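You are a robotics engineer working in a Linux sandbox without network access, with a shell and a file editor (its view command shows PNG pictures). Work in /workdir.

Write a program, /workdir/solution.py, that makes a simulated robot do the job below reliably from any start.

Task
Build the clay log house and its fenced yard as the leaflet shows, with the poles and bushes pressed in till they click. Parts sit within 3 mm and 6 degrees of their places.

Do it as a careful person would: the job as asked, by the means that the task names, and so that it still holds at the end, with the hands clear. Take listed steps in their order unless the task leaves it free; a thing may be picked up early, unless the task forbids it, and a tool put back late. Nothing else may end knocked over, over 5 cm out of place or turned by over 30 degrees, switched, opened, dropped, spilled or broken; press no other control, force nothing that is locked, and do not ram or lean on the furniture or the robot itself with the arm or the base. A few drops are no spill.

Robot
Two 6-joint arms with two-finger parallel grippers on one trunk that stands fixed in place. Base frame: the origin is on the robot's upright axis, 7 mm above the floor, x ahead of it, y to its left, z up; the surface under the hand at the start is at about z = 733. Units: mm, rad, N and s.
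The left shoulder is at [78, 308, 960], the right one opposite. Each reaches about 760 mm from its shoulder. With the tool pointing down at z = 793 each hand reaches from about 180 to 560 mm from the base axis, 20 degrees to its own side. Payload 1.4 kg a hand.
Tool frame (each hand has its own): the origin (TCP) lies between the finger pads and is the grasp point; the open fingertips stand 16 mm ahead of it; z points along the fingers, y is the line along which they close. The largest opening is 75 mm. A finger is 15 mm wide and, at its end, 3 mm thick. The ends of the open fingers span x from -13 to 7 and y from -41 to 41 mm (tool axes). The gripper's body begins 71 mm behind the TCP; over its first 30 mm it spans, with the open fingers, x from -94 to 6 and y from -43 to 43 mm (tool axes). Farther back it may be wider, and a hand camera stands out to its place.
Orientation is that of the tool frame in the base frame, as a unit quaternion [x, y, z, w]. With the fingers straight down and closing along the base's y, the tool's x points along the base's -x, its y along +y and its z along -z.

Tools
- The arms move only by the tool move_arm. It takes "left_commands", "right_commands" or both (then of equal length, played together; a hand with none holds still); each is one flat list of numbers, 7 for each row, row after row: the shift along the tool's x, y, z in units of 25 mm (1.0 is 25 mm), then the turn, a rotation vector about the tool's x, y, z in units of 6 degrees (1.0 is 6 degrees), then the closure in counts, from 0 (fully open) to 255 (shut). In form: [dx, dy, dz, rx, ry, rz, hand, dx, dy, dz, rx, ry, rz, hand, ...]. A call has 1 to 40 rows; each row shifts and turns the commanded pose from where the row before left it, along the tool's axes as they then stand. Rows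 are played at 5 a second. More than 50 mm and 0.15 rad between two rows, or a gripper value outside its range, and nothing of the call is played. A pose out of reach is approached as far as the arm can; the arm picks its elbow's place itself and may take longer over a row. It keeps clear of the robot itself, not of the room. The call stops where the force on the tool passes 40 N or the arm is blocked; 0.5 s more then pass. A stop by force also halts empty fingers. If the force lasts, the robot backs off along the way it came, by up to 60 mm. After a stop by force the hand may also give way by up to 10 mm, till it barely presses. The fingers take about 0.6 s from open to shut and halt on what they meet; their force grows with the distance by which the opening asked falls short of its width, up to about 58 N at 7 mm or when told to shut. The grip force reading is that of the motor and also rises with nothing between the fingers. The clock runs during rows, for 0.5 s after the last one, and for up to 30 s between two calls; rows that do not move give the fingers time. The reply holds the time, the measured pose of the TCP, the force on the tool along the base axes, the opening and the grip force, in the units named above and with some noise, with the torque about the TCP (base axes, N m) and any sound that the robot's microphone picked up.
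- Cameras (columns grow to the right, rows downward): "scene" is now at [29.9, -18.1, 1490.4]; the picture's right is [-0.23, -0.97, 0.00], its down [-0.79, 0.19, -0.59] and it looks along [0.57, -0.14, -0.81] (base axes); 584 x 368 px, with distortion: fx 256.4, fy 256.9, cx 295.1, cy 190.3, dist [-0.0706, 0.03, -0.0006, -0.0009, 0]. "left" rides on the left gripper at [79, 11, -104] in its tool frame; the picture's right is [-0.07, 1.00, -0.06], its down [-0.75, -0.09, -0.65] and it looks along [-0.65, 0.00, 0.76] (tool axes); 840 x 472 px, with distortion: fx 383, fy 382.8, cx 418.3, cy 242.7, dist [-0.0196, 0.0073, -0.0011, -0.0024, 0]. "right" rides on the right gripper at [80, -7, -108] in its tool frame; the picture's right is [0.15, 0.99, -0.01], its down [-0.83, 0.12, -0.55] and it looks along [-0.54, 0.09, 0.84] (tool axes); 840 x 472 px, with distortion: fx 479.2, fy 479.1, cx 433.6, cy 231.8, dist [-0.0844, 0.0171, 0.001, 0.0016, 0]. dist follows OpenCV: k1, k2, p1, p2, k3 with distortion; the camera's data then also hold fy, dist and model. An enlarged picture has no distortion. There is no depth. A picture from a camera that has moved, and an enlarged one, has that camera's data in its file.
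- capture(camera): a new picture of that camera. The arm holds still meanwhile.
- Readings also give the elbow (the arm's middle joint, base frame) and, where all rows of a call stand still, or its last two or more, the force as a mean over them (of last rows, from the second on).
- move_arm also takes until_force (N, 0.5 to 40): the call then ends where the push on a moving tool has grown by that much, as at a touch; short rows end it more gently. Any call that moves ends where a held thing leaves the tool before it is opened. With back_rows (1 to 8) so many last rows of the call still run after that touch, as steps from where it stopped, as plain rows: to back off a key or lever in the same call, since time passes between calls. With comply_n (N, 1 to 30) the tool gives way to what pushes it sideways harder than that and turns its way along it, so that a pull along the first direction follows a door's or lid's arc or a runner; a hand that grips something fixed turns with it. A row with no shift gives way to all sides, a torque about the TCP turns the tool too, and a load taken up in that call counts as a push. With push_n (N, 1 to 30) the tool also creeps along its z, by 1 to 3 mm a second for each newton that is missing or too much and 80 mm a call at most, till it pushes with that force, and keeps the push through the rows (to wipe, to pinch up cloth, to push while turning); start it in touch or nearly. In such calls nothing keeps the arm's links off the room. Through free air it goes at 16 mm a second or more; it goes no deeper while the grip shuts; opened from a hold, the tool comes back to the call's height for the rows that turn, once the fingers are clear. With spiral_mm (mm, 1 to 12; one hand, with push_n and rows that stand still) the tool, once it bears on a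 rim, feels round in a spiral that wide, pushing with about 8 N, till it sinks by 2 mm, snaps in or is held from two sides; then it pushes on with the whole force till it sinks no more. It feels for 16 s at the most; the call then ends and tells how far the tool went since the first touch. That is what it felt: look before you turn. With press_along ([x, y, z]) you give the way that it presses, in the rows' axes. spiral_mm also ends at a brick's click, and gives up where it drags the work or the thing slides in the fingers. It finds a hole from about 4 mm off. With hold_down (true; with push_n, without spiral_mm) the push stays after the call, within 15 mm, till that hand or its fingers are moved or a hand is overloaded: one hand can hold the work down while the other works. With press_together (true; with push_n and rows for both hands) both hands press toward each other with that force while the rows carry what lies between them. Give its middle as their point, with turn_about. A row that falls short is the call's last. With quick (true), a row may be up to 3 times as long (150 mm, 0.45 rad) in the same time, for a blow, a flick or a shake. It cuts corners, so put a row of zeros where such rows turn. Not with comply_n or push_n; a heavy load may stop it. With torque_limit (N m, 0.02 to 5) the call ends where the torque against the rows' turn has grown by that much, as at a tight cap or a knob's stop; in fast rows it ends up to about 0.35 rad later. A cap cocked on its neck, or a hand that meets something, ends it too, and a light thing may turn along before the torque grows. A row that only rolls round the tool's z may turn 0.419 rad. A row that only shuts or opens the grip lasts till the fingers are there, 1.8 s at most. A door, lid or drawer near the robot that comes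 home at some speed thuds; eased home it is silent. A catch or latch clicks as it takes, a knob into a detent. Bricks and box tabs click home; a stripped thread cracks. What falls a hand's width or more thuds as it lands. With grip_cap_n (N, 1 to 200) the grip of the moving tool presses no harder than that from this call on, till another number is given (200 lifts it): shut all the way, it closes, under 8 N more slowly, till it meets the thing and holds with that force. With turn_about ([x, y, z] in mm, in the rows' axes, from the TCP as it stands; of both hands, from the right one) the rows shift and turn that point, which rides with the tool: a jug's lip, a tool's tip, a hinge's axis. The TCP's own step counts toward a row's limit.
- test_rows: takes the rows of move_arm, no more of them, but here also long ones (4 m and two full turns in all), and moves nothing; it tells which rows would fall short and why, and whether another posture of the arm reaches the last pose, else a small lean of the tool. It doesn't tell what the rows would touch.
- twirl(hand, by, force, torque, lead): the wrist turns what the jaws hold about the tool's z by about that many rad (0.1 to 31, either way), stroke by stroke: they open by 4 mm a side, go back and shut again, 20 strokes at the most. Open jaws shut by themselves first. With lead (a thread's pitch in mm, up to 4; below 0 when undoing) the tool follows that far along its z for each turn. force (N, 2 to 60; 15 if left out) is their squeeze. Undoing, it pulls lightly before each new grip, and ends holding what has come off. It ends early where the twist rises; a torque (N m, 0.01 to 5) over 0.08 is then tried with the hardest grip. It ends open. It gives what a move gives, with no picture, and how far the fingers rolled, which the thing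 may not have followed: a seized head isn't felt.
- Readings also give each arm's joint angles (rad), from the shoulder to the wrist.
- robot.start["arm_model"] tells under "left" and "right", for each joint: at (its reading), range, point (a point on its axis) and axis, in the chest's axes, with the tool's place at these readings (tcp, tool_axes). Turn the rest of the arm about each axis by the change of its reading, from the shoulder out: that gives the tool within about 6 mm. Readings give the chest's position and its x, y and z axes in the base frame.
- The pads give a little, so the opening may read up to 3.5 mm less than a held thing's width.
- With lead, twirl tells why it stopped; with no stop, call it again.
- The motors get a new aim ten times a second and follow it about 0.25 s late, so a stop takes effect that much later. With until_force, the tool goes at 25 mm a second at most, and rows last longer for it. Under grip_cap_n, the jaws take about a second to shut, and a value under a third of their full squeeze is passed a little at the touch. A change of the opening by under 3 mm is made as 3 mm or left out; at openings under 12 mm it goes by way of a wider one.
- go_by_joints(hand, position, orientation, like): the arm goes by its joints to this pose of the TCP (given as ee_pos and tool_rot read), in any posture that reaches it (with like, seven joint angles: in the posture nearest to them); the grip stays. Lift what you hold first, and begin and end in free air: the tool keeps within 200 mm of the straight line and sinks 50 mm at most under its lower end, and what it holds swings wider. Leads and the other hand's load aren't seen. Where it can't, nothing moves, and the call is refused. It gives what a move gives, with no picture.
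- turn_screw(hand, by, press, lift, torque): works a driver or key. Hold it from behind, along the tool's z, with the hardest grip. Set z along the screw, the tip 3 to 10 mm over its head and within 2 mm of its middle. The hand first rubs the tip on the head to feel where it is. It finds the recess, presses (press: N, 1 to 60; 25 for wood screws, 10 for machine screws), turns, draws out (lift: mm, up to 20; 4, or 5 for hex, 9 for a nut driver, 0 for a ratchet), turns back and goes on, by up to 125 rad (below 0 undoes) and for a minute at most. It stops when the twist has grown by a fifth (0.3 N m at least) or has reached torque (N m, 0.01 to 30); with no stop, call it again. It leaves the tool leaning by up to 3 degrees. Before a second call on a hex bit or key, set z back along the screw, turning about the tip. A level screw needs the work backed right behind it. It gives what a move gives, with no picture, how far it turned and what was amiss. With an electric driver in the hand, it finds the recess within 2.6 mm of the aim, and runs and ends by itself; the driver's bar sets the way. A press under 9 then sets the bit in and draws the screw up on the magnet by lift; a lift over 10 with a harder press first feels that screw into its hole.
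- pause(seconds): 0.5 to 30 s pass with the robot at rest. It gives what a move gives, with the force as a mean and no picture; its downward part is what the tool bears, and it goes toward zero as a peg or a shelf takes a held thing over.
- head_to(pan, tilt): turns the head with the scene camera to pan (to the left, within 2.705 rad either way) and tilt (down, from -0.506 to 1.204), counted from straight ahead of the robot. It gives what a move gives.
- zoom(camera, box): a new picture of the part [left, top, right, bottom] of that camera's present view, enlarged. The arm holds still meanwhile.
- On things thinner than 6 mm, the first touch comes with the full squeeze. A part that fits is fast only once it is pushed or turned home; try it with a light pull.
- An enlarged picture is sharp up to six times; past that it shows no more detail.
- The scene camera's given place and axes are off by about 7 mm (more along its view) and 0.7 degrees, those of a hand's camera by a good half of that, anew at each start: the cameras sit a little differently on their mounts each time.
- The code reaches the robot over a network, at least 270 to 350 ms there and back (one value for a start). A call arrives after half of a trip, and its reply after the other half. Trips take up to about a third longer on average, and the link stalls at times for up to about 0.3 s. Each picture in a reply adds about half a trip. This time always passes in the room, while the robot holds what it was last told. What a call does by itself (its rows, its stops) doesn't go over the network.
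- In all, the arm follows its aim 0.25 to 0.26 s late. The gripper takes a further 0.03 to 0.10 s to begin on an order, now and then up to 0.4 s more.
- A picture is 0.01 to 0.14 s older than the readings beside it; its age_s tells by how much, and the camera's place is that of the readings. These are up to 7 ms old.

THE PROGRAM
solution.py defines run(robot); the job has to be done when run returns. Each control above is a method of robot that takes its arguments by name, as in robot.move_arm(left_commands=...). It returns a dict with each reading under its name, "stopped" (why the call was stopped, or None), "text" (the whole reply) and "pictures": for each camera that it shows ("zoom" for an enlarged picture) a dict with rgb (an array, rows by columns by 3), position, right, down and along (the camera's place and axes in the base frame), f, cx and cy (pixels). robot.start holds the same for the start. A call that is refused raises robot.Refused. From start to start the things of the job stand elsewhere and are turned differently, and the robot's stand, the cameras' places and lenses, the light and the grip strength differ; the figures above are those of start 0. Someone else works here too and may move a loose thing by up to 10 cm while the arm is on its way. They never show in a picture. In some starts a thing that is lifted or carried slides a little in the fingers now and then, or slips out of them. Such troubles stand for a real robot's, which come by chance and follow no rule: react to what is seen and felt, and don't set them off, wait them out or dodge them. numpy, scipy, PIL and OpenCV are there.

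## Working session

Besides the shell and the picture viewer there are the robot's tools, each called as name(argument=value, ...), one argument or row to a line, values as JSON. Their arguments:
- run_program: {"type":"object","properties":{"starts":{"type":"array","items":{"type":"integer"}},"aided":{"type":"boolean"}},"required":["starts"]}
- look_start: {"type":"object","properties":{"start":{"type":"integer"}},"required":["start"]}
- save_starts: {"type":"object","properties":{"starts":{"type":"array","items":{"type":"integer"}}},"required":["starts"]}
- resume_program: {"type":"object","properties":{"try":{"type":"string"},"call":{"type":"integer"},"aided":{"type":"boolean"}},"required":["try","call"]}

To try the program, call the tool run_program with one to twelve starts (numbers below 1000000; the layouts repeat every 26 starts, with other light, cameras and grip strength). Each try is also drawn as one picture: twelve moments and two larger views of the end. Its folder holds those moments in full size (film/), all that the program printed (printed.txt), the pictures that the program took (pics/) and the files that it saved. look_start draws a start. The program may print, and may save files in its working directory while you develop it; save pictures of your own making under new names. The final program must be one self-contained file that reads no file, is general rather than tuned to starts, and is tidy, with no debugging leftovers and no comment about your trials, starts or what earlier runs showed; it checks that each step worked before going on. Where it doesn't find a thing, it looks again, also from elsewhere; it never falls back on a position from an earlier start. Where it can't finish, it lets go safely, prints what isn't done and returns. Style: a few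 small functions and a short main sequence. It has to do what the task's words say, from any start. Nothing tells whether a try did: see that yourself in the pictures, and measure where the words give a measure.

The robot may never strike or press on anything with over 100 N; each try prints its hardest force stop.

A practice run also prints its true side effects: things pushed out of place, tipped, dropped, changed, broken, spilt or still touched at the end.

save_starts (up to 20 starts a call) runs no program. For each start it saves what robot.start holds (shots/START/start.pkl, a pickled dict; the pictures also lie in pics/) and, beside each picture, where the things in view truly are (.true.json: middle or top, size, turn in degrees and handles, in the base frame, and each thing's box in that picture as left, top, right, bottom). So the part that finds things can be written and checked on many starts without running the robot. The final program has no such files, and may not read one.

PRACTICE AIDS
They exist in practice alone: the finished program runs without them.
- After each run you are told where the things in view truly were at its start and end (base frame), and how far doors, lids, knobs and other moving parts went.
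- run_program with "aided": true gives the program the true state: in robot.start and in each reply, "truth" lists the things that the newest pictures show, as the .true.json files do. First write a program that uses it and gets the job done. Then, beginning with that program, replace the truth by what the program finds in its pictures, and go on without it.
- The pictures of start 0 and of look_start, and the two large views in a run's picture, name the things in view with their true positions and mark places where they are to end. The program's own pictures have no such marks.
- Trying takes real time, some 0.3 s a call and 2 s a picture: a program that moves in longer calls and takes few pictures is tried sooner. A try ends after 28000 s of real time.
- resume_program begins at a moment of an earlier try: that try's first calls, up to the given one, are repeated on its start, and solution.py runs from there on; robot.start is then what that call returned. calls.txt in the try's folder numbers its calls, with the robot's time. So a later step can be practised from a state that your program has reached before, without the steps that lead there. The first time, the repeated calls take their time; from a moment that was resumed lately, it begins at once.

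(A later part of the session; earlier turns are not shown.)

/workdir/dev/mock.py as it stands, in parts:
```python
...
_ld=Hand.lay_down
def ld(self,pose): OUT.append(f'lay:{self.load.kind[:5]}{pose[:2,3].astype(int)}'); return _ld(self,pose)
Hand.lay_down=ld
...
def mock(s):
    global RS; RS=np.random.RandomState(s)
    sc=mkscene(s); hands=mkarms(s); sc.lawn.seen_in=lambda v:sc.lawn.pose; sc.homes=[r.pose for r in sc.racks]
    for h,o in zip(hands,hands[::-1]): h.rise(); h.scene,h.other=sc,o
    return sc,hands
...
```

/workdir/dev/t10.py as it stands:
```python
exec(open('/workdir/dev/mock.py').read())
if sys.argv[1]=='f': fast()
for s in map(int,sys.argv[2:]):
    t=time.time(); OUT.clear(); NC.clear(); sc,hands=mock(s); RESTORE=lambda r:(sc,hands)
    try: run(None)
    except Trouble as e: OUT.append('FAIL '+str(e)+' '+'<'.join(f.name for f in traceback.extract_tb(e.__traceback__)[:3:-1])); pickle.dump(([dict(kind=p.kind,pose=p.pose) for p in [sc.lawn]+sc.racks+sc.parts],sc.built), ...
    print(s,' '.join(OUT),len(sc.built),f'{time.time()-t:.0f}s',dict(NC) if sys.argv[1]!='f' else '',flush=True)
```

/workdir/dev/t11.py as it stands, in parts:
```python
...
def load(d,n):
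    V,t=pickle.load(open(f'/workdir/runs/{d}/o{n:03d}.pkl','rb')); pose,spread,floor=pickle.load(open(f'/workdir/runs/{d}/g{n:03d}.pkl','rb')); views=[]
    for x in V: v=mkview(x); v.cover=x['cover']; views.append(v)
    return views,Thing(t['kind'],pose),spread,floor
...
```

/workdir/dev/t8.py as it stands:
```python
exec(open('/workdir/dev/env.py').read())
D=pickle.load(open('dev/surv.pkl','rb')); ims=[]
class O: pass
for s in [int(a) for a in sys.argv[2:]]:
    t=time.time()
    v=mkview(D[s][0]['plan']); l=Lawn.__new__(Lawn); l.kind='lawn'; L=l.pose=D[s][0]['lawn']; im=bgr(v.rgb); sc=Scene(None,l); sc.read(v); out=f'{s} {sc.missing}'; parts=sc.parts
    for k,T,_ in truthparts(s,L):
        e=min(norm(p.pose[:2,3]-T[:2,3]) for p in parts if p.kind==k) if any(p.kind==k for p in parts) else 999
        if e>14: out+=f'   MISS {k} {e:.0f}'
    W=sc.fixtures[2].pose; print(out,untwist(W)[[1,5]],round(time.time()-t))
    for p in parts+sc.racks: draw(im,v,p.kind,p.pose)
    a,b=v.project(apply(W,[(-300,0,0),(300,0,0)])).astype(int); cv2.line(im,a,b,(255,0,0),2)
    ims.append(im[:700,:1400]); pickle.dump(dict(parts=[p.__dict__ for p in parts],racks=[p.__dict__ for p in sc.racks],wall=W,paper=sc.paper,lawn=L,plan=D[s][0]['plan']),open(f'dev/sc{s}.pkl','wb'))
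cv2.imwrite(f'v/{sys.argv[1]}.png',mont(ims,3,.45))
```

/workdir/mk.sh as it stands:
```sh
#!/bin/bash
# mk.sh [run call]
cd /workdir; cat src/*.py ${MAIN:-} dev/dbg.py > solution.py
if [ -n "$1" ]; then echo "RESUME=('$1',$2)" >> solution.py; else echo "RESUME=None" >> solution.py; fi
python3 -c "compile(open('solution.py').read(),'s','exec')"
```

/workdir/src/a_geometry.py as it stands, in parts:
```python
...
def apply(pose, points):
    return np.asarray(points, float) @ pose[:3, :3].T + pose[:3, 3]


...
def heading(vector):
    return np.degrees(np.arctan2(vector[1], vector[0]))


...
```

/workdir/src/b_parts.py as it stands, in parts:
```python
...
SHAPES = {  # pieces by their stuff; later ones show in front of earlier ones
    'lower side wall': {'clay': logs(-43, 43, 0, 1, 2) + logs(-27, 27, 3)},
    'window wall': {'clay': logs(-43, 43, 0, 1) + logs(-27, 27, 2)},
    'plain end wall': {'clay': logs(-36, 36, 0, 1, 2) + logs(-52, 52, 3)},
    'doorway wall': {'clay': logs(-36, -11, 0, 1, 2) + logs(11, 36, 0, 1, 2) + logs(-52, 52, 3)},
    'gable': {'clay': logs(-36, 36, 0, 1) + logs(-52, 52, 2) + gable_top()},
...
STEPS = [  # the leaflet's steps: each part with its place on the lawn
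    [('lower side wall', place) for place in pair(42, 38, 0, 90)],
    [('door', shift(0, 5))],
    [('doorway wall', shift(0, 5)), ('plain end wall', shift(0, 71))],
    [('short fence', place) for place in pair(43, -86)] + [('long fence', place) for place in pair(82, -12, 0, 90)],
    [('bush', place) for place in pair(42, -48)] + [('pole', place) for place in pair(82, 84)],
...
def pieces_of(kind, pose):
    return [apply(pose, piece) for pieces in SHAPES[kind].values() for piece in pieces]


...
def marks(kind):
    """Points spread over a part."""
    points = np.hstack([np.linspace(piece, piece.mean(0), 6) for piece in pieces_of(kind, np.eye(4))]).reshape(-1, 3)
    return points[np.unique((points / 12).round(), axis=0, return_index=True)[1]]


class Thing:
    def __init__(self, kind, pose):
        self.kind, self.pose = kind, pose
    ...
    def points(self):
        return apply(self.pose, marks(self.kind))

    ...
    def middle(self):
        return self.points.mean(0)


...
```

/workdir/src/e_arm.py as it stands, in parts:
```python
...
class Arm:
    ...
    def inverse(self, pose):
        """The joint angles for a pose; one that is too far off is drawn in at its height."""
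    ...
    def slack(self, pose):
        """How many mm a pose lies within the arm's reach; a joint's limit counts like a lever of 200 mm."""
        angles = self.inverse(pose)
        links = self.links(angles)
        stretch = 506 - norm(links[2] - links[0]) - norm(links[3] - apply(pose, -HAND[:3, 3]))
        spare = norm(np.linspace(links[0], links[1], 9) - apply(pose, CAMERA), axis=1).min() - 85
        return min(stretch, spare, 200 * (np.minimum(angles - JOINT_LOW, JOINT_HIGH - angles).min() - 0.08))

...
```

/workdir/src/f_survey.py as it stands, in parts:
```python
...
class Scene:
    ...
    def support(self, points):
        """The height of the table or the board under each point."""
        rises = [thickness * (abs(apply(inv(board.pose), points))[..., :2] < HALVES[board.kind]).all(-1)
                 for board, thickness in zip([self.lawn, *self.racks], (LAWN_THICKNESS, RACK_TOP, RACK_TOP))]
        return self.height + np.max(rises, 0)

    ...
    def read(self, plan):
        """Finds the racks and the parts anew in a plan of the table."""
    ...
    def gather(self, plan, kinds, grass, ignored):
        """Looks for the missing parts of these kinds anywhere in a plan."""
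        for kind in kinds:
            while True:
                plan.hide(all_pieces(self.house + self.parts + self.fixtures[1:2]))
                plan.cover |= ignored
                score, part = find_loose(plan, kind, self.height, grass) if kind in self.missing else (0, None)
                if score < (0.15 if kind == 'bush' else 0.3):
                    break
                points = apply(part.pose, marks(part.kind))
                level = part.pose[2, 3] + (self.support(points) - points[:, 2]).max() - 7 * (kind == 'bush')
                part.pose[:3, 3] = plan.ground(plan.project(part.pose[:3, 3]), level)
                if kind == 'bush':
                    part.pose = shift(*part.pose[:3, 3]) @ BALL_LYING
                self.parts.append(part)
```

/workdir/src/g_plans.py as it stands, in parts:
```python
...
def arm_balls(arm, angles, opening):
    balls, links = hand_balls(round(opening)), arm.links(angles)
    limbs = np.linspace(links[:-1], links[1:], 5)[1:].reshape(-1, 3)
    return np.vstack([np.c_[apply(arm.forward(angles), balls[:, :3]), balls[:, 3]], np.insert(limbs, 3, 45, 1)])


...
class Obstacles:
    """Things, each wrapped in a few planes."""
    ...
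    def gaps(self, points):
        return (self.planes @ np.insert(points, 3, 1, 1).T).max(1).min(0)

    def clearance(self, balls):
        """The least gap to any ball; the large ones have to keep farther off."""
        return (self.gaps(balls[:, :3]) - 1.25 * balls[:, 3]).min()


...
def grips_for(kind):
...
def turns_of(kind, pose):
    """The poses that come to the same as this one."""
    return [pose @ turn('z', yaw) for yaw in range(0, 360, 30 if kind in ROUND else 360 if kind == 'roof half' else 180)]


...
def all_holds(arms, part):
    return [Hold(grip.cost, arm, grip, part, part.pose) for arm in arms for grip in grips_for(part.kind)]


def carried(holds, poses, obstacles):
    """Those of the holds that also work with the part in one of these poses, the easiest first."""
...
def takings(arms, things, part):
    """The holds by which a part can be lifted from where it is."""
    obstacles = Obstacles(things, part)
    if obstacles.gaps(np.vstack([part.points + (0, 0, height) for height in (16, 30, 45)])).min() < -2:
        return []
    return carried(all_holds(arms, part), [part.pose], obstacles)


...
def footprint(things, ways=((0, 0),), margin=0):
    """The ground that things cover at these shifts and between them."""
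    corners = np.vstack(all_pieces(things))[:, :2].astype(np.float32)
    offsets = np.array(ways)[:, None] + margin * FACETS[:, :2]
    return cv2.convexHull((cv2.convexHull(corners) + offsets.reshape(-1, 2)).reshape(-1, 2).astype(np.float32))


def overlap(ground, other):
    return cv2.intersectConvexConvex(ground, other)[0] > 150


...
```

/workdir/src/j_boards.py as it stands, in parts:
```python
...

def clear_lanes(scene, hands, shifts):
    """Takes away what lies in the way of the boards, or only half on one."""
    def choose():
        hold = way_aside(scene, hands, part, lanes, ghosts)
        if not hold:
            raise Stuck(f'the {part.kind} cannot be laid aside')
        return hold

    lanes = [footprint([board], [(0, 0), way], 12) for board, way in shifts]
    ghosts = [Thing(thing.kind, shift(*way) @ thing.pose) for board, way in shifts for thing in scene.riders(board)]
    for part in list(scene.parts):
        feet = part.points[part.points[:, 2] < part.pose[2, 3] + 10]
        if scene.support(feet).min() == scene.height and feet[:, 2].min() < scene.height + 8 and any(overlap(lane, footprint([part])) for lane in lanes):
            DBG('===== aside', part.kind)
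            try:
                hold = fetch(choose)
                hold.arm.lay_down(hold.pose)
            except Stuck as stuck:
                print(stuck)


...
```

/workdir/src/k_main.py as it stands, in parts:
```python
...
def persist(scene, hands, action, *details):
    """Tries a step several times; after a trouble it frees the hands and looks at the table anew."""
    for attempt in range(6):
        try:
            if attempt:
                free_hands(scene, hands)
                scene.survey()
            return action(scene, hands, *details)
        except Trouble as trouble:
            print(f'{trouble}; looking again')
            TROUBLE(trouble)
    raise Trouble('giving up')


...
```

```bash
cd /workdir && python3 - <<'E'
def sub(f,a,b):
    s=open(f).read(); assert s.count(a)>=1,(f,a); open(f,'w').write(s.replace(a,b))
sub('dev/mock.py',"return _ld(self,pose)","_ld(self,pose); self.scene.parts[-1].known=1")
E
cat > dev/t12.py <<'E'
exec(open('/workdir/dev/mock.py').read())
for s in map(int,sys.argv[1:]):
    sc,hands=mock(s); T,sc.built=pickle.load(open(f'/tmp/fail{s}.pkl','rb')); sc.lawn.pose=T[0]['pose']; T=[Thing(**t) for t in T]; sc.racks=T[1:3]; sc.parts=T[3:]
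    kind,place=list(chain(*STEPS))[len(sc.built)]; seats=turns_of(kind,sc.lawn.pose@place)
    for p in sc.parts:
      if p.kind==kind:
        ob=Obstacles(sc.things,p)
        print(s,kind,(p.pose[:3,3]-(0,0,sc.height)).round(1),round(heading(p.pose[:,0])),'cover',ob.gaps(np.vstack([p.points+(0,0,h) for h in (16,30,45)])).min().round(1),'take',Counter(h.arm.name for h in takings(hands,sc.things,p)),'seat',Counter(h.arm.name for h in carried(all_holds(hands,p),seats,ob)))
        for nm,poses in (('take',[p.pose]),('seat',seats)):
          for arm in hands:
            out=[]
            for g,pose in product(grips_for(kind),poses):
                tool=pose@g.pose
                if arm.slack(tool)<0 or tool[2,2]>-.5: continue
                balls=arm_balls(arm,arm.inverse(tool),g.opening)+(0,0,4,0)
                out.append(min((round(float(Obstacles([t]).clearance(balls)),1),t.kind) for t in sc.things if t is not p))
            print('  ',nm,arm.name,max(out,default=None))
E
export OMP_NUM_THREADS=1 OPENBLAS_NUM_THREADS=1; python3 dev/t12.py 1 0 3
```

```text
1 beam [ 389.2 -396.6    9. ] 62 cover 16.0 take Counter() seat Counter({'right': 42, 'left': 36})
   take left None
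   take right (-0.5, 'yard rack')
   seat left (15.2, 'gable')
   seat right (15.2, 'gable')
0 beam [ 215.1 -455.2   -4.4] 159 cover 16.0 take Counter() seat Counter({'right': 44, 'left': 40})
   take left None
   take right (-0.3, 'table')
   seat left (15.2, 'gable')
   seat right (15.2, 'gable')
3 beam [ 394.7 -374.3    9.3] 34 cover 16.0 take Counter() seat Counter({'right': 40, 'left': 36})
   take left None
   take right (0.1, 'yard rack')
   seat left (15.2, 'gable')
   seat right (15.2, 'gable')
```

```bash
cd /workdir && python3 - <<'E'
def sub(f,a,b):
    s=open(f).read(); assert s.count(a)>=1,(f,a); open(f,'w').write(s.replace(a,b))
sub('src/f_survey.py',"points = apply(part.pose, marks(part.kind))","points = np.vstack(part.pieces)")
sub('src/b_parts.py','''    points = np.hstack([np.linspace(piece, piece.mean(0), 6) for piece in pieces_of(kind, np.eye(4))]).reshape(-1, 3)
    return points[np.unique((points / 12).round(), axis=0, return_index=True)[1]]''','''    points = np.hstack([np.linspace(piece, piece.mean(0), 6) for piece in pieces_of(kind, np.eye(4))]).reshape(-1, 3)
    chosen, distances = [], 1000 - points[:, 2]
    while distances.max() > 9:
        chosen.append(points[distances.argmax()])
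        distances = np.minimum(distances, norm(points - chosen[-1], axis=1))
    return np.array(chosen)''')
sub('src/j_boards.py',"""        feet = part.points[part.points[:, 2] < part.pose[2, 3] + 10]
        if scene.support(feet).min() == scene.height and feet[:, 2].min() < scene.height + 8 and any(overlap(lane, footprint([part])) for lane in lanes):""","""        if on_table(scene, part) and any(overlap(lane, footprint([part])) for lane in lanes):""")
sub('src/j_boards.py',"def clear_lanes(",'''def on_table(scene, part):
    """Whether a part rests on the table, if only with one end."""
    feet = part.points[marks(part.kind)[:, 2] < 5]
    borne = feet[scene.support(feet) > scene.height, :2].astype(np.float32)
    return len(borne) == 0 or cv2.pointPolygonTest(cv2.convexHull(borne), part.middle[:2], True) < -2 - 6 * (part.kind == 'bush')


def clear_lanes(''')
E
export OMP_NUM_THREADS=1 OPENBLAS_NUM_THREADS=1; python3 - <<'E'
exec(open('/workdir/dev/env.py').read())
print({k:len(marks(k)) for k in SHAPES})
E
(python3 dev/t8.py s0 0 1 2 3 4 5 6 7 8 9 > /tmp/s0.txt 2>&1 &  python3 dev/t8.py s1 10 11 12 13 14 15 16 17 18 19 > /tmp/s1.txt 2>&1; wait); cat /tmp/s0.txt /tmp/s1.txt | grep -v "\[\] \["
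cat > tools/all.sh <<'E'
export OMP_NUM_THREADS=1 OPENBLAS_NUM_THREADS=1; cd /workdir
(python3 dev/t10.py $1 0 1 2 3 4 5 6 7 8 9 > /tmp/s0.txt 2>&1 &  python3 dev/t10.py $1 10 11 12 13 14 15 16 17 18 19 > /tmp/s1.txt 2>&1; wait); cat /tmp/s0.txt /tmp/s1.txt | grep -v "looking again"
E
bash tools/all.sh f
```

```text
{'lower side wall': 29, 'window wall': 22, 'plain end wall': 31, 'doorway wall': 31, 'gable': 45, 'door': 9, 'short fence': 14, 'long fence': 20, 'pole': 11, 'bush': 15, 'ball': 12, 'stem': 2, 'beam': 13, 'roof half': 49, 'wall rack': 133, 'yard rack': 34, 'lawn': 33, 'dowel': 5, 'table': 41, 'trunk': 37, 'room wall': 41}
0 yard[-50  60] lawn[-141  102] wall[-30   0] lay:doorw[315 390] lay:bush[ 255 -291] drag:yard/long  drag:lawn/dowel drag:wall/gable lay:roof [300 240] lay:roof [480 195] FAIL the yard rack is not back in its place push_back<tidy_up<persist 20 17s 
1 lawn[-177  -58] yard[-80   0] lay:roof [ 405 -525] lay:bush[ 255 -413] drag:lawn/dowel drag:yard/short 20 7s 
2 yard[  0 -20] lawn[-215  -17] wall[-110    0] lay:roof [ 330 -480] lay:beam[ 285 -300] lay:bush[ 306 -180] drag:yard/short drag:lawn/dowel drag:wall/lower lay:roof [510 -45] 20 10s 
3 yard[-120 -110] lawn[-181 -149] wall[-20 -10] lay:roof [ 465 -495] lay:bush[ 255 -218] lay:bush[ 255 -293] drag:yard/long  drag:lawn/dowel drag:wall/lower FAIL the yard rack is not back in its place push_back<tidy_up<persist 20 8s 
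4 wall[-140  -80] lawn[-167 -129] lay:beam[270 240] lay:bush[ 336 -420] lay:bush[232 295] drag:wall/gable drag:lawn/dowel drag:lawn/dowel lay:roof [435 225] lay:roof [495 495] FAIL the wall rack is not back in its place push_back<tidy_up<persist 20 10s 
5 lawn[-164   40] wall[-60  20] lay:lower[270 420] drag:lawn/dowel drag:wall/plain lay:roof [ 390 -540] lay:bush[ 495 -293] lay:bush[ 330 -216] lay:roof [ 525 -270] 20 39s 
6 yard[-50 -20] lawn[-175  -80] wall[-60 -20] lay:roof [ 435 -510] lay:roof [ 285 -390] lay:bush[ 291 -195] drag:yard/short drag:lawn/dowel drag:wall/lower lay:bush[ 480 -248] 20 14s 
7 wall[-110   20] lawn[-166   72] yard[-10  10] lay:roof [ 255 -600] drag:wall/lower drag:lawn/dowel drag:lawn/dowel 20 10s 
8 lawn[-227   -8] wall[-180    0] yard[-20   0] lay:roof [ 315 -540] drag:lawn/dowel drag:lawn/dowel drag:lawn/dowel drag:wall/lower drag:yard/short lay:roof [525 -75] lay:bush[ 319 -187] 20 37s 
9 lawn[-162   33] wall[-130    0] lay:lower[285 405] drag:lawn/dowel drag:lawn/dowel drag:wall/plain lay:bush[ 265 -232] lay:bush[ 394 -292] 20 15s 
10 lawn[-172   44] wall[-80   0] yard[-30   0] lay:roof [285 225] lay:roof [ 420 -540] lay:windo[270 345] lay:bush[ 246 -375] lay:bush[ 255 -308] drag:lawn/dowel drag:wall/gable drag:yard/long  lay:bush[ 270 -443] 20 24s 
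11 yard[-100 -120] lawn[-166 -193] lay:roof [ 480 -420] lay:bush[ 240 -231] lay:bush[250 262] drag:yard/short drag:lawn/dowel FAIL no short fence can be brought to its place next_move<<lambda><fetch<place_part<persist 5 4s 
12 yard[-20 -20] lawn[-204  -96] wall[-70   0] lay:roof [ 315 -390] drag:yard/short drag:lawn/dowel drag:lawn/dowel drag:wall/lower lay:bush[ 495 -231] lay:roof [ 525 -225] 20 22s 
13 lawn[-212  111] wall[-140   60] drag:lawn/dowel drag:lawn/dowel drag:wall/doorw 20 7s 
14 lawn[-212   44] wall[-120    0] lay:beam[ 270 -330] lay:bush[ 411 -555] drag:lawn/dowel drag:lawn/dowel drag:lawn/dowel drag:wall/lower lay:roof [495 330] 20 9s 
15 lawn[-164  -72] yard[-50   0] lay:bush[ 321 -270] drag:lawn/dowel drag:lawn/dowel drag:lawn/dowel drag:yard/short 20 8s 
16 lawn[-167  -25] wall[-100    0] yard[-20   0] lay:bush[ 247 -169] lay:bush[ 246 -240] drag:lawn/dowel drag:lawn/dowel drag:lawn/dowel drag:wall/gable drag:yard/long  lay:bush[ 289 -322] lay:roof [495 405] 20 55s 
17 lawn[-162   12] wall[-70   0] yard[-20   0] lay:roof [315 420] lay:bush[ 246 -165] drag:lawn/dowel drag:lawn/dowel drag:wall/lower drag:yard/long  lay:bush[ 262 -244] 20 51s 
18 lawn[-201  -56] wall[-90   0] lay:doorw[315 510] drag:lawn/dowel drag:wall/lower lay:bush[ 304 -247] lay:roof [ 525 -225] 20 37s 
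19 lawn[-160  -43] yard[-80   0] lay:roof [ 525 -510] lay:beam[ 345 -330] lay:bush[ 306 -225] drag:lawn/dowel drag:lawn/dowel drag:lawn/dowel drag:yard/pole lay:bush[ 300 -216] 20 28s 
```

```bash
cd /workdir && export OMP_NUM_THREADS=1 OPENBLAS_NUM_THREADS=1; (python3 dev/t10.py n 1 13 > /tmp/s0.txt 2>&1 & python3 dev/t10.py n 15 2 > /tmp/s1.txt 2>&1; wait); cat /tmp/s0.txt /tmp/s1.txt
```

```text
1 lawn[-177  -58] yard[-80   0] lay:roof [ 405 -525] lay:bush[ 255 -413] drag:lawn/dowel drag:yard/short 20 15s {'jump': 238, 'look': 126, 'play': 256, 'rows': 944}
13 lawn[-212  111] wall[-140   60] drag:lawn/dowel drag:lawn/dowel drag:wall/doorw 20 15s {'jump': 221, 'play': 253, 'rows': 937, 'look': 120}
15 lawn[-164  -72] yard[-50   0] lay:bush[ 321 -270] drag:lawn/dowel drag:lawn/dowel drag:lawn/dowel drag:yard/short lay:bush[ 330 -186] 20 21s {'jump': 244, 'look': 132, 'play': 267, 'rows': 971}
2 yard[  0 -20] lawn[-215  -17] wall[-110    0] lay:roof [ 330 -480] lay:beam[ 285 -300] lay:bush[ 306 -180] drag:yard/short drag:lawn/dowel drag:wall/lower lay:roof [510 -45] lay:bush[ 261 -210] lay:bush[ 261 -210] lay:bush[ 261 -210] lay:bush[ 261 -210] 20 25s {'jump': 294, 'look': 148, 'play': 320, 'rows': 1148}
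```

```bash
cd /workdir && sed -i 's/for attempt in range(6):/for attempt in range(3):/' src/k_main.py && ./mk.sh
```

```text
(no output)
```

run_program(
  starts=[1,13,2],
  aided=true,
)

```text
start 1: the program crashed; ended at 399 s after 279 calls; force stops 0; side effects: none; picture: runs/029_start1/film.png
truly, at the start (base frame, mm): log house lawn middle [525.0, 14.0, 784.0], turned -92.0 degrees; lower side wall middle [490.0, 249.0, 768.0], turned -84.0 degrees; lower side wall middle [477.0, 384.0, 768.0], turned -84.0 degrees; doorway wall middle [420.0, 370.0, 768.0], turned 95.0 degrees; plain end wall middle [433.0, 243.0, 768.0], turned 96.0 degrees; window wall middle [375.0, 237.0, 763.0], turned -84.0 degrees; window wall middle [361.0, 372.0, 763.0], turned 96.0 degrees; log gable middle [535.0, 390.0, 782.0], turned 96.0 degrees; log gable middle [548.0, 254.0, 782.0], turned 96.0 degrees; plank door middle [540.0, -409.0, 767.0], turned 95.0 degrees; ridge beam middle [460.0, -409.0, 763.0], turned -118.0 degrees; roof half middle [575.0, -225.0, 790.0], turned 86.0 degrees; roof half middle [635.0, -370.0, 783.0], turned 157.0 degrees; long fence middle [523.0, -217.0, 770.0], turned 95.0 degrees; long fence middle [532.0, -321.0, 770.0], turned 95.0 degrees; short fence middle [467.0, -204.0, 770.0], turned 95.0 degrees
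truly, at the end (base frame, mm): log house lawn middle [356.0, -22.0, 784.0], turned -90.0 degrees; lower side wall middle [393.0, -64.0, 781.0], turned 0.0 degrees; lower side wall middle [393.0, 20.0, 781.0], turned 0.0 degrees; doorway wall middle [420.0, 370.0, 768.0], turned 95.0 degrees; plain end wall middle [433.0, 243.0, 768.0], turned 96.0 degrees; window wall middle [375.0, 237.0, 763.0], turned -84.0 degrees; window wall middle [361.0, 372.0, 763.0], turned 96.0 degrees; log gable middle [535.0, 390.0, 782.0], turned 96.0 degrees; log gable middle [548.0, 254.0, 782.0], turned 96.0 degrees; plank door middle [506.0, -33.0, 762.0], turned -120.0 degrees; ridge beam middle [461.0, -409.0, 763.0], turned -118.0 degrees; roof half middle [576.0, -225.0, 790.0], turned 86.0 degrees; roof half middle [635.0, -370.0, 783.0], turned 156.0 degrees; long fence middle [523.0, -216.0, 770.0], turned 96.0 degrees; long fence middle [534.0, -321.0, 770.0], turned 96.0 degrees; short fence middle [468.0, -205.0, 770.0], turned 96.0 degrees
the door is not made out; looking again
no door can be brought to its place; looking again
no door can be brought to its place; looking again
real s 572 cpu 105
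Traceback (most recent call last):
  File "solution.py", line 1922, in run
    try: _run(SPY)
         ~~~~^^^^^
  File "solution.py", line 1895, in run
    persist(scene, hands, place_part, kind, place)
    ~~~~~~~^^^^^^^^^^^^^^^^^^^^^^^^^^^^^^^^^^^^^^^
  File "solution.py", line 1862, in persist
    raise Trouble('giving up')
<run_path>.Trouble: giving up

start 13: the program crashed; ended at 698 s after 502 calls; force stops 0; side effects: none; picture: runs/029_start13/film.png
truly, at the start (base frame, mm): log house lawn middle [543.0, -115.0, 777.0], turned -130.0 degrees; lower side wall middle [651.0, 220.0, 761.0], turned 60.0 degrees; lower side wall middle [581.0, 103.0, 761.0], turned 59.0 degrees; doorway wall middle [531.0, 133.0, 761.0], turned -121.0 degrees; plain end wall middle [602.0, 250.0, 761.0], turned -121.0 degrees; window wall middle [552.0, 280.0, 757.0], turned -121.0 degrees; window wall middle [482.0, 163.0, 757.0], turned 59.0 degrees; log gable middle [701.0, 190.0, 775.0], turned 59.0 degrees; log gable middle [631.0, 73.0, 775.0], turned 59.0 degrees; plank door middle [422.0, -511.0, 760.0], turned 77.0 degrees; ridge beam middle [332.0, -319.0, 756.0], turned 78.0 degrees; roof half middle [546.0, -348.0, 783.0], turned 74.0 degrees; roof half middle [527.0, -485.0, 776.0], turned 176.0 degrees; long fence middle [467.0, -323.0, 764.0], turned 77.0 degrees; long fence middle [443.0, -425.0, 764.0], turned 77.0 degrees; short fence middle [419.0, -294.0, 764.0], turned 77.0 degrees
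truly, at the end (base frame, mm): log house lawn middle [331.0, -6.0, 777.0], turned -140.0 degrees; lower side wall middle [388.0, -8.0, 774.0], turned -50.0 degrees; lower side wall middle [323.0, -62.0, 774.0], turned 130.0 degrees; doorway wall middle [334.0, -10.0, 774.0], turned -140.0 degrees; plain end wall middle [377.0, -60.0, 774.0], turned 40.0 degrees; window wall middle [408.0, 329.0, 757.0], turned -121.0 degrees; window wall middle [334.0, 208.0, 757.0], turned 59.0 degrees; log gable middle [555.0, 236.0, 775.0], turned 59.0 degrees; log gable middle [485.0, 120.0, 775.0], turned 58.0 degrees; ridge beam middle [332.0, -319.0, 757.0], turned 78.0 degrees; roof half middle [546.0, -348.0, 783.0], turned 74.0 degrees; roof half middle [527.0, -485.0, 776.0], turned 176.0 degrees; long fence middle [467.0, -323.0, 764.0], turned 77.0 degrees; long fence middle [443.0, -425.0, 764.0], turned 77.0 degrees; short fence middle [419.0, -294.0, 764.0], turned 77.0 degrees; short fence middle [308.0, 88.0, 769.0], turned 40.0 degrees
the lawn has moved; looking again
no short fence can be brought to its place; looking again
no short fence can be brought to its place; looking again
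no short fence can be brought to its place; looking again
real s 897 cpu 138
Traceback (most recent call last):
  File "solution.py", line 1922, in run
    try: _run(SPY)
         ~~~~^^^^^
  File "solution.py", line 1895, in run
    persist(scene, hands, place_part, kind, place)
    ~~~~~~~^^^^^^^^^^^^^^^^^^^^^^^^^^^^^^^^^^^^^^^
  File "solution.py", line 1862, in persist
    raise Trouble('giving up')
<run_path>.Trouble: giving up

start 2: the program crashed; ended at 810 s after 497 calls; force stops 0; side effects: lh side0 is still touched; picture: runs/029_start2/film.png
truly, at the start (base frame, mm): log house lawn middle [560.0, -7.0, 776.0], turned -8.0 degrees; lower side wall middle [486.0, 395.0, 760.0], turned 93.0 degrees; lower side wall middle [602.0, 401.0, 760.0], turned -87.0 degrees; doorway wall middle [551.0, 262.0, 760.0], turned 93.0 degrees; plain end wall middle [544.0, 398.0, 760.0], turned 93.0 degrees; window wall middle [493.0, 259.0, 756.0], turned -87.0 degrees; window wall middle [609.0, 265.0, 756.0], turned 93.0 degrees; log gable middle [660.0, 404.0, 774.0], turned 93.0 degrees; log gable middle [667.0, 268.0, 774.0], turned 93.0 degrees; plank door middle [478.0, -384.0, 759.0], turned 73.0 degrees; ridge beam middle [353.0, -251.0, 751.0], turned 145.0 degrees; roof half middle [616.0, -205.0, 775.0], turned 86.0 degrees; roof half middle [534.0, -363.0, 782.0], turned 64.0 degrees; long fence middle [535.0, -200.0, 763.0], turned 73.0 degrees; long fence middle [504.0, -300.0, 763.0], turned 73.0 degrees; short fence middle [488.0, -167.0, 763.0], turned 73.0 degrees
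truly, at the end (base frame, mm): log house lawn middle [351.0, -13.0, 776.0], turned 4.0 degrees; lower side wall middle [303.0, 25.0, 842.0], turned -85.0 degrees; lower side wall middle [306.0, 21.0, 773.0], turned -86.0 degrees; doorway wall middle [448.0, 262.0, 760.0], turned 95.0 degrees; plain end wall middle [438.0, 397.0, 760.0], turned 94.0 degrees; window wall middle [391.0, 257.0, 756.0], turned -85.0 degrees; window wall middle [506.0, 267.0, 756.0], turned 95.0 degrees; log gable middle [553.0, 407.0, 774.0], turned 95.0 degrees; log gable middle [564.0, 271.0, 774.0], turned 95.0 degrees; ridge beam middle [277.0, -296.0, 742.0], turned 59.0 degrees; roof half middle [333.0, -479.0, 769.0], turned -31.0 degrees; long fence middle [537.0, -229.0, 763.0], turned 72.0 degrees; short fence middle [491.0, -197.0, 763.0], turned 72.0 degrees; short fence middle [467.0, -270.0, 763.0], turned 72.0 degrees; corner pole middle [438.0, -182.0, 777.0], turned 112.0 degrees; corner pole middle [422.0, -235.0, 777.0], turned -126.0 degrees
the bush cannot be laid aside
stopped (left hand): the held thing left the tool; the commanded pose is now the measured one; looking again
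the lower side wall does not go in; looking again
the lower side wall does not go in; looking again
real s 1187 cpu 129
Traceback (most recent call last):
  File "solution.py", line 1922, in run
    try: _run(SPY)
         ~~~~^^^^^
  File "solution.py", line 1895, in run
    persist(scene, hands, place_part, kind, place)
    ~~~~~~~^^^^^^^^^^^^^^^^^^^^^^^^^^^^^^^^^^^^^^^
  File "solution.py", line 1862, in persist
    raise Trouble('giving up')
<run_path>.Trouble: giving up
```

```bash
cd /workdir; grep -v "  lawn " runs/029_start1/dbg.txt | cut -c1-190
```

```text
cal [-0.71  0.42 -0.24 -0.42 -0.15 -0.58 -3.02 -4.61  3.56 -0.02  0.02  0.19 -5.81  0.78 -0.2  -0.29  0.04  0.46  1.13 -0.1  -3.5   0.75 -0.17  1.64 -0.39  0.03 -0.06  7.23  5.48  0.15 10.57
 -0.19] res [2.09 2.43 2.84 3.  ]
[63 66s] surveyed; missing ['roof half'] wall [570.    1.8]
ckpt 63
[63 66s] arrangement [('lawn', array([-175.61,  -38.09]))]
[63 66s] ===== drag lawn [-175.6  -38.1    0.     0.     0.     0. ] left dowel [-123.6  -26.8]
[67 103s] gripped [-0.6  0.9  0.5  0.1  0.   0.1] 3.8
[74 115s] hauled [-123.6  -26.8] [-126.8  -25.9   -1.6    0.1    1.3    0.3] [9.8, 6.2, 2.5]
[80 123s] ===== drag lawn [-65.8  -5.2   0.    0.    0.   -9.9] right dowel [-65.8  -5.2]
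[84 130s] gripped [-1.4 -0.3  0.9  0.   0.1 -0. ] 3.5
[88 137s] hauled [-65.8  -5.2] [-70.9 -10.2  -1.3  -0.6   1.7  -0.2] [9.6, -1.8, 2.0]
ckpt 94
[94 145s] ===== lower side wall
[99 151s] located #1 lower side wall 0.79 [ 2.1  2.1 -1.3 -0.6 -0.6 -0.3] 0.64 0.80 0.80 0.80 true[-2.1 -2.3  1.5] yaw 1 tilt 0/1
[106 158s] located #2 lower side wall 0.79 [ 3.8  3.5 -0.4  0.1 -0.5 -0.3] 0.31 0.80 0.80 0.80 true[-4.2 -4.2  0.6] yaw 1 tilt 0/1
[115 171s] gripped [ 2.   0.5  1.7  0.2 -0.4 -0.1] 10.0
[116 173s] fetched lower side wall left 0.17
[120 177s] located #3 lower side wall 0.7 [-2.1  0.6 -1.6  0.9 -0.1  0.2] 0.71 0.71 0.71 0.71 true[-0.3  0.6  0.1] yaw 0 tilt 2/1
[122 182s]  trim [ 0.2  0.2 -7.1 -0.1  0.6 -0. ]
[124 185s]  landed [-0.4  0.7 -7.1  0.  -0.3  0. ] [-1.2, 1.3, 1.0]
[125 187s]  pushed 5 [ 1.3 -0.1 -1.  -0.3 -0.3 -0. ] [1.6, -0.5, 6.8] []
[127 187s] located #4 lower side wall 0.69 [-0.2  0.2  0.   0.4  0.3 -0.2] 0.69 0.69 0.69 0.69 true[-0.3  0.4 -0.1] yaw 0 tilt 0/0
[133 195s] located #5 lower side wall 0.77 [ 0.2 -0.2  0.1  0.8 -0.1 -0.1] 0.77 0.77 0.77 0.77 true[-0.1  0.5 -0.1] yaw 0 tilt 0/1
ckpt 133
[133 195s] ===== lower side wall
[141 205s] located #6 lower side wall 0.79 [-0.9 -0.  -1.6  2.2  0.   0. ] 0.80 0.80 0.80 0.80 true[-1.2 -1.5  3.2] yaw 1 tilt 0/1
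[146 212s] gripped [-1.3 -0.9  0.5 -0.1  0.  -0.1] 10.0
[147 214s] fetched lower side wall left 0.66
[152 220s] located #7 lower side wall 0.68 [-0.4  0.2 -0.3  0.4  0.3  0.2] 0.68 0.68 0.68 0.69 true[-1.   0.  -0.3] yaw 0 tilt 0/1
[154 224s]  trim [-0.4  0.1 -7.9  0.2  0.4 -0.5]
[156 228s]  landed [-0.4 -0.1 -6.   0.   0.3 -0.3] [-0.4, -0.9, 1.5]
[157 230s]  pushed 5 [ 1.5 -0.6 -1.1 -0.4 -0.1  0. ] [2.9, -2.9, 9.3] []
[159 230s] located #8 lower side wall 0.68 [-0.1  0.  -0.2 -0.2 -0.   0.1] 0.68 0.05 0.68 0.16 true[-0.4  0.3  0. ] yaw -0 tilt 1/1
[165 238s] located #9 lower side wall 0.7 [ 0.4  0.5  0.2  1.2  0.1 -0.2] 0.71 0.71 0.71 0.71 true[-0.4 -0.1 -0.2] yaw 0 tilt 0/1
ckpt 165
[165 238s] ===== door
[170 246s] located #10 door 0.6 [ 6.6 -3.3 -2.8  0.3  0.  -1. ] 0.15 0.62 0.34 0.62 true[-4.7  4.3  2.1] yaw 0 tilt 0/1
[176 254s] gripped [ 2.  -1.  -0.3  0.1 -0.5  0.1] 5.1
[177 256s] fetched door right 0.17
[184 264s] located #11 door 0.68 [-0.8  0.   2.8  0.1 -0.4  0.1] 0.66 0.22 0.69 0.13 true[-0.6 -0.4 -1.3] yaw 1 tilt 12/13
[186 268s]  trim [-1.5 -2.1 -8.1 -0.1  0.8  0.4]
[188 272s]  landed [ 1.2  0.4 -3.6  0.1 -0.3  0.4] [-0.4, 2.1, 3.7]
[190 274s]  pushed 5 [ 0.3  1.2  0.1  0.5 -0.2 -0.1] [0.9, 2.3, 5.2] []
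[192 274s] located #12 door 0.01 [ 1.2  1.4  3.4  0.  -2.7  0.1] 0.01 0.01 0.01 0.01 true[-1.5 -1.6 -4.2] yaw 0 tilt 1/3
[196 280s] located #13 door 0.12 [ 5.4 -0.2 -1.2  0.  -7.9 -0. ] 0.01 0.01 0.01 0.10 0.13 true[-4.6  0.   1. ] yaw 0 tilt 1/8
[198 283s] located #14 door 0.31 [ 1.8  2.9  1.8 -0.   5.1  0.1] 0.01 0.01 0.01 0.10 0.01 0.34 true[-3.  -3.1 -2.9] yaw -0 tilt 1/5
[199 286s]  pushed 10 [ 0.9  2.8  2.8  0.6  0.2 -0.1] [2.0, 2.6, 11.7] []
[200 287s]  pushed 15 [ 0.4  3.1  1.6  0.4  0.4 -0.1] [0.6, 2.1, 17.4] []
[202 287s] located #15 door 0.01 [ 5.   1.8 15.2 -0.1  2.6  0.3] 0.00 0.00 0.00 0.01 true[ -7.9  -3.5 -18.1] yaw -0 tilt 5/3
[206 295s] located #16 door 0.34 [-0.7  0.   0.2 -0.  -0.2  0. ] 0.34 0.12 0.01 0.29 0.01 true[-2.5 -2.8 -2.6] yaw 0 tilt 5/0
[207 295s] located #17 door 0.4 [-0.6 -0.   0.2 -0.  -0.2  0.1] 0.41 0.15 0.01 0.35 0.01 0.01 true[-2.6 -2.8 -2.7] yaw 0 tilt 5/0
[210 302s]  landed [-0.9  0.3  3.2  0.2 -0.1 -0. ] [-1.3, 0.3, 8.1]
[212 305s]  probed [ 2.1  0.2 12.7  0.1 -0.3 -0. ] [-3.3, -2.6, 8.5]
[218 312s] located #18 door 0.01 [-1.  -3.8 -2.4  0.2  5.5 -0. ] 0.01 0.01 0.01 0.00 true[-1.7  1.7 -0.5] yaw 0 tilt 5/6
[222 318s] located #19 door 0.5 [-1.1 -2.2 -1.7 -0.2 -1.  -0. ] 0.52 0.45 0.32 0.50 0.27 true[-0.6  0.1 -1.2] yaw 0 tilt 5/1
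[224 323s]  landed [ 0.7 -1.5 -0.9 -0.1 -0.2  0.2] [0.4, 2.2, 6.0]
[226 326s]  probed [ 5.4 -0.1  7.6  0.1 -0.8  0.4] [-1.5, -1.5, 7.3]
[229 331s]  landed [ 2.4  0.2 -7.5  0.2 -0.2  0.1] [-0.8, 0.1, 1.2]
[231 334s]  pushed 5 [-1.1  0.4 -0.2  0.1  0.  -0.1] [-2.0, -1.2, 7.2] []
[233 334s] located #20 door 0.01 [-0.2  0.2  7.6  0.  -5.3  0.1] 0.01 0.00 0.01 0.01 true[-0.7 -0.5 -8.4] yaw 0 tilt 4/5
[235 337s] located #21 door 0.01 [ 0.1  1.2  6.3  0.  -7.5  0.1] 0.01 0.00 0.01 0.01 0.01 true[-0.9 -1.4 -6.9] yaw -0 tilt 4/8
[239 343s] located #22 door 0.17 [10.8  5.9  5.7  0.  -0.2  0.2] 0.01 0.00 0.01 0.01 0.23 0.01 true[-11.8  -6.1  -6.5] yaw -0 tilt 4/0
[239 343s] TROUBLE Lost('the door is not made out') sight < measure < press < insert < place_part | 
[265 363s] surveyed; missing ['door', 'roof half'] wall [570.    1.8]
[265 363s] TROUBLE Stuck('no door can be brought to its place') next_move < <lambda> < fetch < place_part | 
[279 363s] surveyed; missing ['door', 'roof half'] wall [570.    1.8]
[279 363s] TROUBLE Stuck('no door can be brought to its place') next_move < <lambda> < fetch < place_part | 
```

```bash
cd /workdir && grep -v "  lawn " runs/029_start2/dbg.txt | cut -c1-190 | head -90
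```

```text
cal [ -1.02   0.08   0.13   2.91  -0.32   1.51   0.87   5.01 -10.06  -0.05   0.17  -0.04   3.29  -0.85  -0.35   0.21  -0.04   0.17   0.9   -0.63  -1.46   1.19   3.45   0.97   0.05   0.17   0
  -0.22   0.23  -4.78   1.05   4.98   0.03] res [1.74 1.9  1.99 3.02]
[63 70s] surveyed; missing [] wall [568.   -6.8]
ckpt 63
[63 70s] arrangement [('yard rack', array([  0, -20])), ('lawn', array([-215.18,  -17.35])), ('wall rack', array([-110,    0]))]
[63 70s] ===== aside roof half
[67 102s] located #1 roof half 0.51 [-2.1 -1.6  1.2  0.3  0.5  0.8] 0.51 0.50 0.51 0.50 true[ 0.8  0.9 -1.5] yaw -1 tilt 6/6
[74 111s] gripped [-3.9 -0.6 -3.8 -0.2  0.5  0.1] 11.2
[84 126s] ===== aside beam
[90 132s] located #2 beam 0.47 [ 2.1  3.5 -7.5 -0.1  6.2  0.3] 0.56 0.55 0.46 0.56 true[-1.3 -3.9  5.4] yaw -1 tilt 11/10
[96 140s] gripped [-0.5 -0.3 -0.4  0.1  0.3  0.1] 8.6
[103 152s] ===== aside bush
[115 166s] located #3 ball 0.55 [-1.8  1.7 -2.6 -0.1 -0.   0. ] 0.33 0.49 0.53 0.56 0.55 0.57 
[115 166s] located #4 bush 0.55 [  5.3   9.6   6.3  46.  -66.   22.4]  
[115 166s] ===== drag yard rack [  0. -20.   0.   0.   0.   0.] right short fence [  0. -20.]
[120 173s] located #5 short fence 0.6 [ 2.1 -0.2 -0.5  1.1  0.1  0.1] 0.61 0.61 0.61 0.61 true[-2.4 -0.6  1. ] yaw -0 tilt 0/0
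[126 181s] gripped [ 1.5  1.2  0.9  0.  -0.1  0.1] 5.8
[128 184s] hauled [  0. -20.] [  1.  -29.3  -0.5  -1.7   0.2  -0.6] [0.6, 1.4, 0.1]
[133 191s]  rack 0.71325797 [ 0.9  0.3  0.   0.   0.  -0.5]
[133 191s] ===== drag lawn [-215.2  -17.4    0.     0.     0.    -0. ] left dowel [-215.2  -17.4]
[140 201s] gripped [ 0.5 -0.5 -1.  -0.1  0.  -0. ] 3.6
[150 218s] hauled [-215.2  -17.4] [-219.3  -18.4   -3.3    0.1    1.7   -0.3] [8.7, 0.6, -0.3]
[156 226s] ===== drag wall rack [-110.    0.    0.    0.    0.    0.] left lower side wall [-110.    0.]
[160 232s] located #6 lower side wall 0.77 [ 2.4  3.  -1.   1.8  0.2 -0.8] 0.19 0.77 0.77 0.77 true[-2.3  0.3  1.1] yaw 1 tilt 0/2
[163 236s] gripped [-0.2  0.2 -0.2  0.1 -0.1  0.1] 10.1
[169 246s] hauled [-110.    0.] [-109.6   -0.2    0.4    0.1    0.8    0.8] [3.4, 0.4, 2.6]
[175 254s]  rack 0.6562194 [ 4.4 -0.7 -0.   0.   0.   1.5]
ckpt 175
[175 254s] ===== lower side wall
[181 261s] located #7 lower side wall 0.74 [ 2.8  1.3 -1.3 -0.8 -0.3 -0.3] 0.17 0.75 0.74 0.75 true[-2.4  1.3  1.5] yaw 1 tilt 0/1
[186 270s] gripped [ 0.2 -0.9  0.2  0.1  0.1  0.1] 10.1
[187 272s] fetched lower side wall left 0.26
[191 277s] TROUBLE Trouble('stopped (left hand): the held thing left the tool; the commanded pose is now the measured one') heed < jump < travel < views < sight < measure < insert < place_pa
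[213 291s] surveyed; missing ['roof half'] wall [568.   -6.8]
[217 328s] located #8 lower side wall 0.72 [ 1.7  3.5 -1.3  1.4  0.8 -1. ] 0.11 0.73 0.73 0.72 true[-2.8 -0.4  1.4] yaw 1 tilt 0/2
[221 335s] gripped [ 1.2 -1.  -1.3 -0.2 -0.1  0. ] 10.1
[222 337s] fetched lower side wall left 0.33
[228 344s] located #9 lower side wall 0.76 [-0.6  0.3 -0.3  0.7 -1.5 -0. ] 0.77 0.10 0.77 0.19 true[-0.3 -0.   0.5] yaw 0 tilt 2/2
[230 348s]  trim [-1.   1.6 -5.5  0.2  0.5 -0.4]
[232 352s]  landed [ 0.1  0.3 -6.7  0.1 -0.  -0.2] [-0.9, -0.2, 0.6]
[233 354s]  pushed 5 [ 0.8 -1.4 32.9  0.1 -0.1 -0.1] [-1.6, 4.0, 24.9] []
[234 356s]  pushed 10 [-0.6 -1.2 30.8 -0.  -0.1  0.1] [-3.3, 1.7, 30.0] []
[235 357s]  pushed 15 [-2.5 -4.  26.8 -0.5  0.6  0. ] [-0.7, 0.4, 35.4] []
[238 363s]  landed [ 0.   0.6 -6.9  0.3  0.1 -0.1] [-0.1, -0.6, 0.9]
[239 365s]  pushed 5 [ 0.2 -0.6 32.8  0.2  0.  -0.1] [-2.2, 0.6, 26.6] []
[240 367s]  pushed 10 [-1.1 -1.5 29.4 -0.2  0.4 -0. ] [-3.3, 2.5, 29.0] []
[241 369s]  pushed 15 [-3.5 -3.5 26.7 -0.3  0.8  0. ] [-3.3, 2.4, 32.0] []
[247 376s] located #10 lower side wall 0.45 [ 0.1 -0.1 -0.   0.   0.4 -0.1] 0.45 0.23 0.22 0.06 true[ 0.  -0.3  0.2] yaw 0 tilt 2/2
[251 383s] located #11 lower side wall 0.71 [ 0.2 -0.2  0.1 -0.2 -0.3 -0.1] 0.71 0.07 0.02 0.71 0.02 true[ 0.1 -0.3  0.1] yaw 0 tilt 2/1
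[253 387s]  landed [-1.   0.5 -7.8  0.3  0.1  0.2] [1.5, -1.3, 0.4]
[254 389s]  pushed 5 [ 0.2 -1.3 32.   0.1 -0.   0.1] [-2.1, 2.2, 25.5] []
[255 391s]  pushed 10 [-0.9 -2.1 31.   0.1  0.1  0.2] [-0.8, 1.7, 28.4] []
[256 393s]  pushed 15 [-4.1 -3.3 26.2 -0.5  0.7  0.2] [-1.5, 1.3, 31.5] []
[259 398s]  landed [ 0.5  0.7 -8.   0.1  0.1  0. ] [-0.2, 0.5, 1.4]
[260 400s]  pushed 5 [-0.2 -0.9 32.1 -0.   0.1 -0.2] [-2.7, 4.9, 25.0] []
[261 402s]  pushed 10 [-2.2 -2.7 29.7 -0.2  0.3 -0.1] [-1.3, -0.1, 30.4] []
[262 404s]  pushed 15 [-3.7 -3.6 26.  -0.4  0.6  0.1] [-0.9, 0.4, 33.9] []
[265 406s] located #12 lower side wall 0.7 [ 0.2 -0.4  0.2 -0.4 -0.4 -0.4] 0.70 0.02 0.70 0.14 true[ 0.3  0.4 -0. ] yaw 0 tilt 1/1
[267 412s]  landed [ 0.2 -1.5 -0.6  0.2  0.  -0.5] [1.3, -1.2, 6.7]
[268 413s]  probed [ 0.6 -2.5 58.5  0.1  0.1 -0.5] [-1.0, 0.3, 9.4]
[271 418s]  landed [-0.4 -0.2 -7.5  0.2 -0.   0.2] [-0.3, -0.2, 0.6]
[272 420s]  pushed 5 [ 0.5 -1.1 32.2  0.2 -0.3  0.1] [-1.9, 2.8, 24.4] []
[273 422s]  pushed 10 [-0.3 -1.7 31.3  0.  -0.2  0.1] [-2.1, 3.3, 29.6] []
[274 423s]  pushed 15 [-3.3 -3.6 26.4 -0.4  0.5  0.1] [-1.7, 1.3, 32.1] []
[280 432s] located #13 lower side wall 0.54 [-0.1  0.3 -0.2  0.1  0.5  0.3] 0.54 0.27 0.51 0.28 true[0.6 0.2 0.2] yaw 1 tilt 1/1
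[282 436s]  landed [-0.5  0.6 -6.7  0.2  0.2  0. ] [-1.1, 0.3, 1.5]
[283 438s]  pushed 5 [-0.4 -0.6 32.   0.2  0.1  0.2] [-2.0, 0.6, 26.0] []
[284 440s]  pushed 10 [-1.6 -1.6 30.   0.   0.3  0.1] [-2.7, 1.5, 29.8] []
[285 442s]  pushed 15 [-3.3 -3.4 26.2 -0.2  0.7  0.1] [-1.3, 0.1, 31.5] []
[288 447s]  landed [ 0.2 -0.2 -6.1  0.4  0.2  0.2] [-0.9, 0.0, 3.0]
[289 450s]  pushed 5 [-0.3 -0.5 32.1  0.3  0.   0.1] [-1.9, 1.5, 24.2] []
[290 451s]  pushed 10 [-2.2 -1.7 30.3  0.1  0.2  0.2] [-0.7, 0.5, 29.1] []
[291 453s]  pushed 15 [-3.1 -3.1 26.6 -0.3  0.7  0.1] [-4.2, 2.2, 32.4] []
[297 462s] located #14 lower side wall 0.7 [ 0.2 -0.6  0.5 -0.5 -0.4 -0.3] 0.70 0.02 0.70 0.69 true[-0.4  0.2 -0.1] yaw 0 tilt 1/1
[299 466s]  landed [-0.2  0.1 -8.4  0.   0.1 -0.2] [-0.6, -1.1, 1.5]
[300 468s]  pushed 5 [ 0.1 -1.7 32.4  0.3 -0.2 -0.2] [-3.5, 2.8, 24.0] []
[301 470s]  pushed 10 [-1.1 -1.5 30.5  0.  -0.1 -0.1] [-1.6, 1.4, 28.6] []
[302 471s]  pushed 15 [-3.4 -3.6 26.8 -0.5  0.4 -0.2] [-3.3, 3.3, 31.3] []
[305 477s]  landed [-0.2  0.1 -8.5  0.2 -0.1  0.1] [0.6, 0.4, 1.2]
[306 479s]  pushed 5 [-0.4 -0.7 31.9  0.1 -0.1  0. ] [-0.9, -0.7, 28.5] []
[307 481s]  pushed 10 [-1.7 -2.2 30.1  0.1 -0.   0. ] [-2.6, 0.2, 30.5] []
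[308 483s]  pushed 15 [-3.  -3.7 26.7 -0.2  0.4  0. ] [-1.4, 0.5, 33.7] []
[311 485s] located #15 lower side wall 0.73 [ 0.1 -0.  -0.  -0.2 -0.2 -0.1] 0.73 0.06 0.73 0.16 true[ 0.6  0.3 -0.1] yaw 0 tilt 1/1
[313 491s]  landed [ 1.7 -0.5 -0.9 -0.  -0.2 -0.1] [-1.8, 1.9, 6.7]
[314 492s]  probed [ 1.7 -1.1 58.7 -0.1 -0.2 -0.1] [-0.3, -1.3, 8.0]
[317 497s]  landed [-0.5  0.5 -7.4  0.1  0.   0.1] [-0.3, -0.5, 1.1]
[318 499s]  pushed 5 [-0.6 -0.6 32.3 -0.1 -0.2  0.1] [-2.6, 4.2, 24.8] []
[319 500s]  pushed 10 [-1.5 -2.2 30.7 -0.1 -0.1  0.1] [-1.6, 1.5, 29.0] []
[320 502s]  pushed 15 [-2.8 -4.6 26.5 -0.6  0.5 -0.1] [-1.7, 1.6, 32.5] []
[327 512s] located #16 lower side wall 0.47 [-0.   0.5 -0.3  0.3  0.3  0.5] 0.48 0.36 0.09 0.07 true[-0.  -0.2 -0.1] yaw 1 tilt 1/2
```

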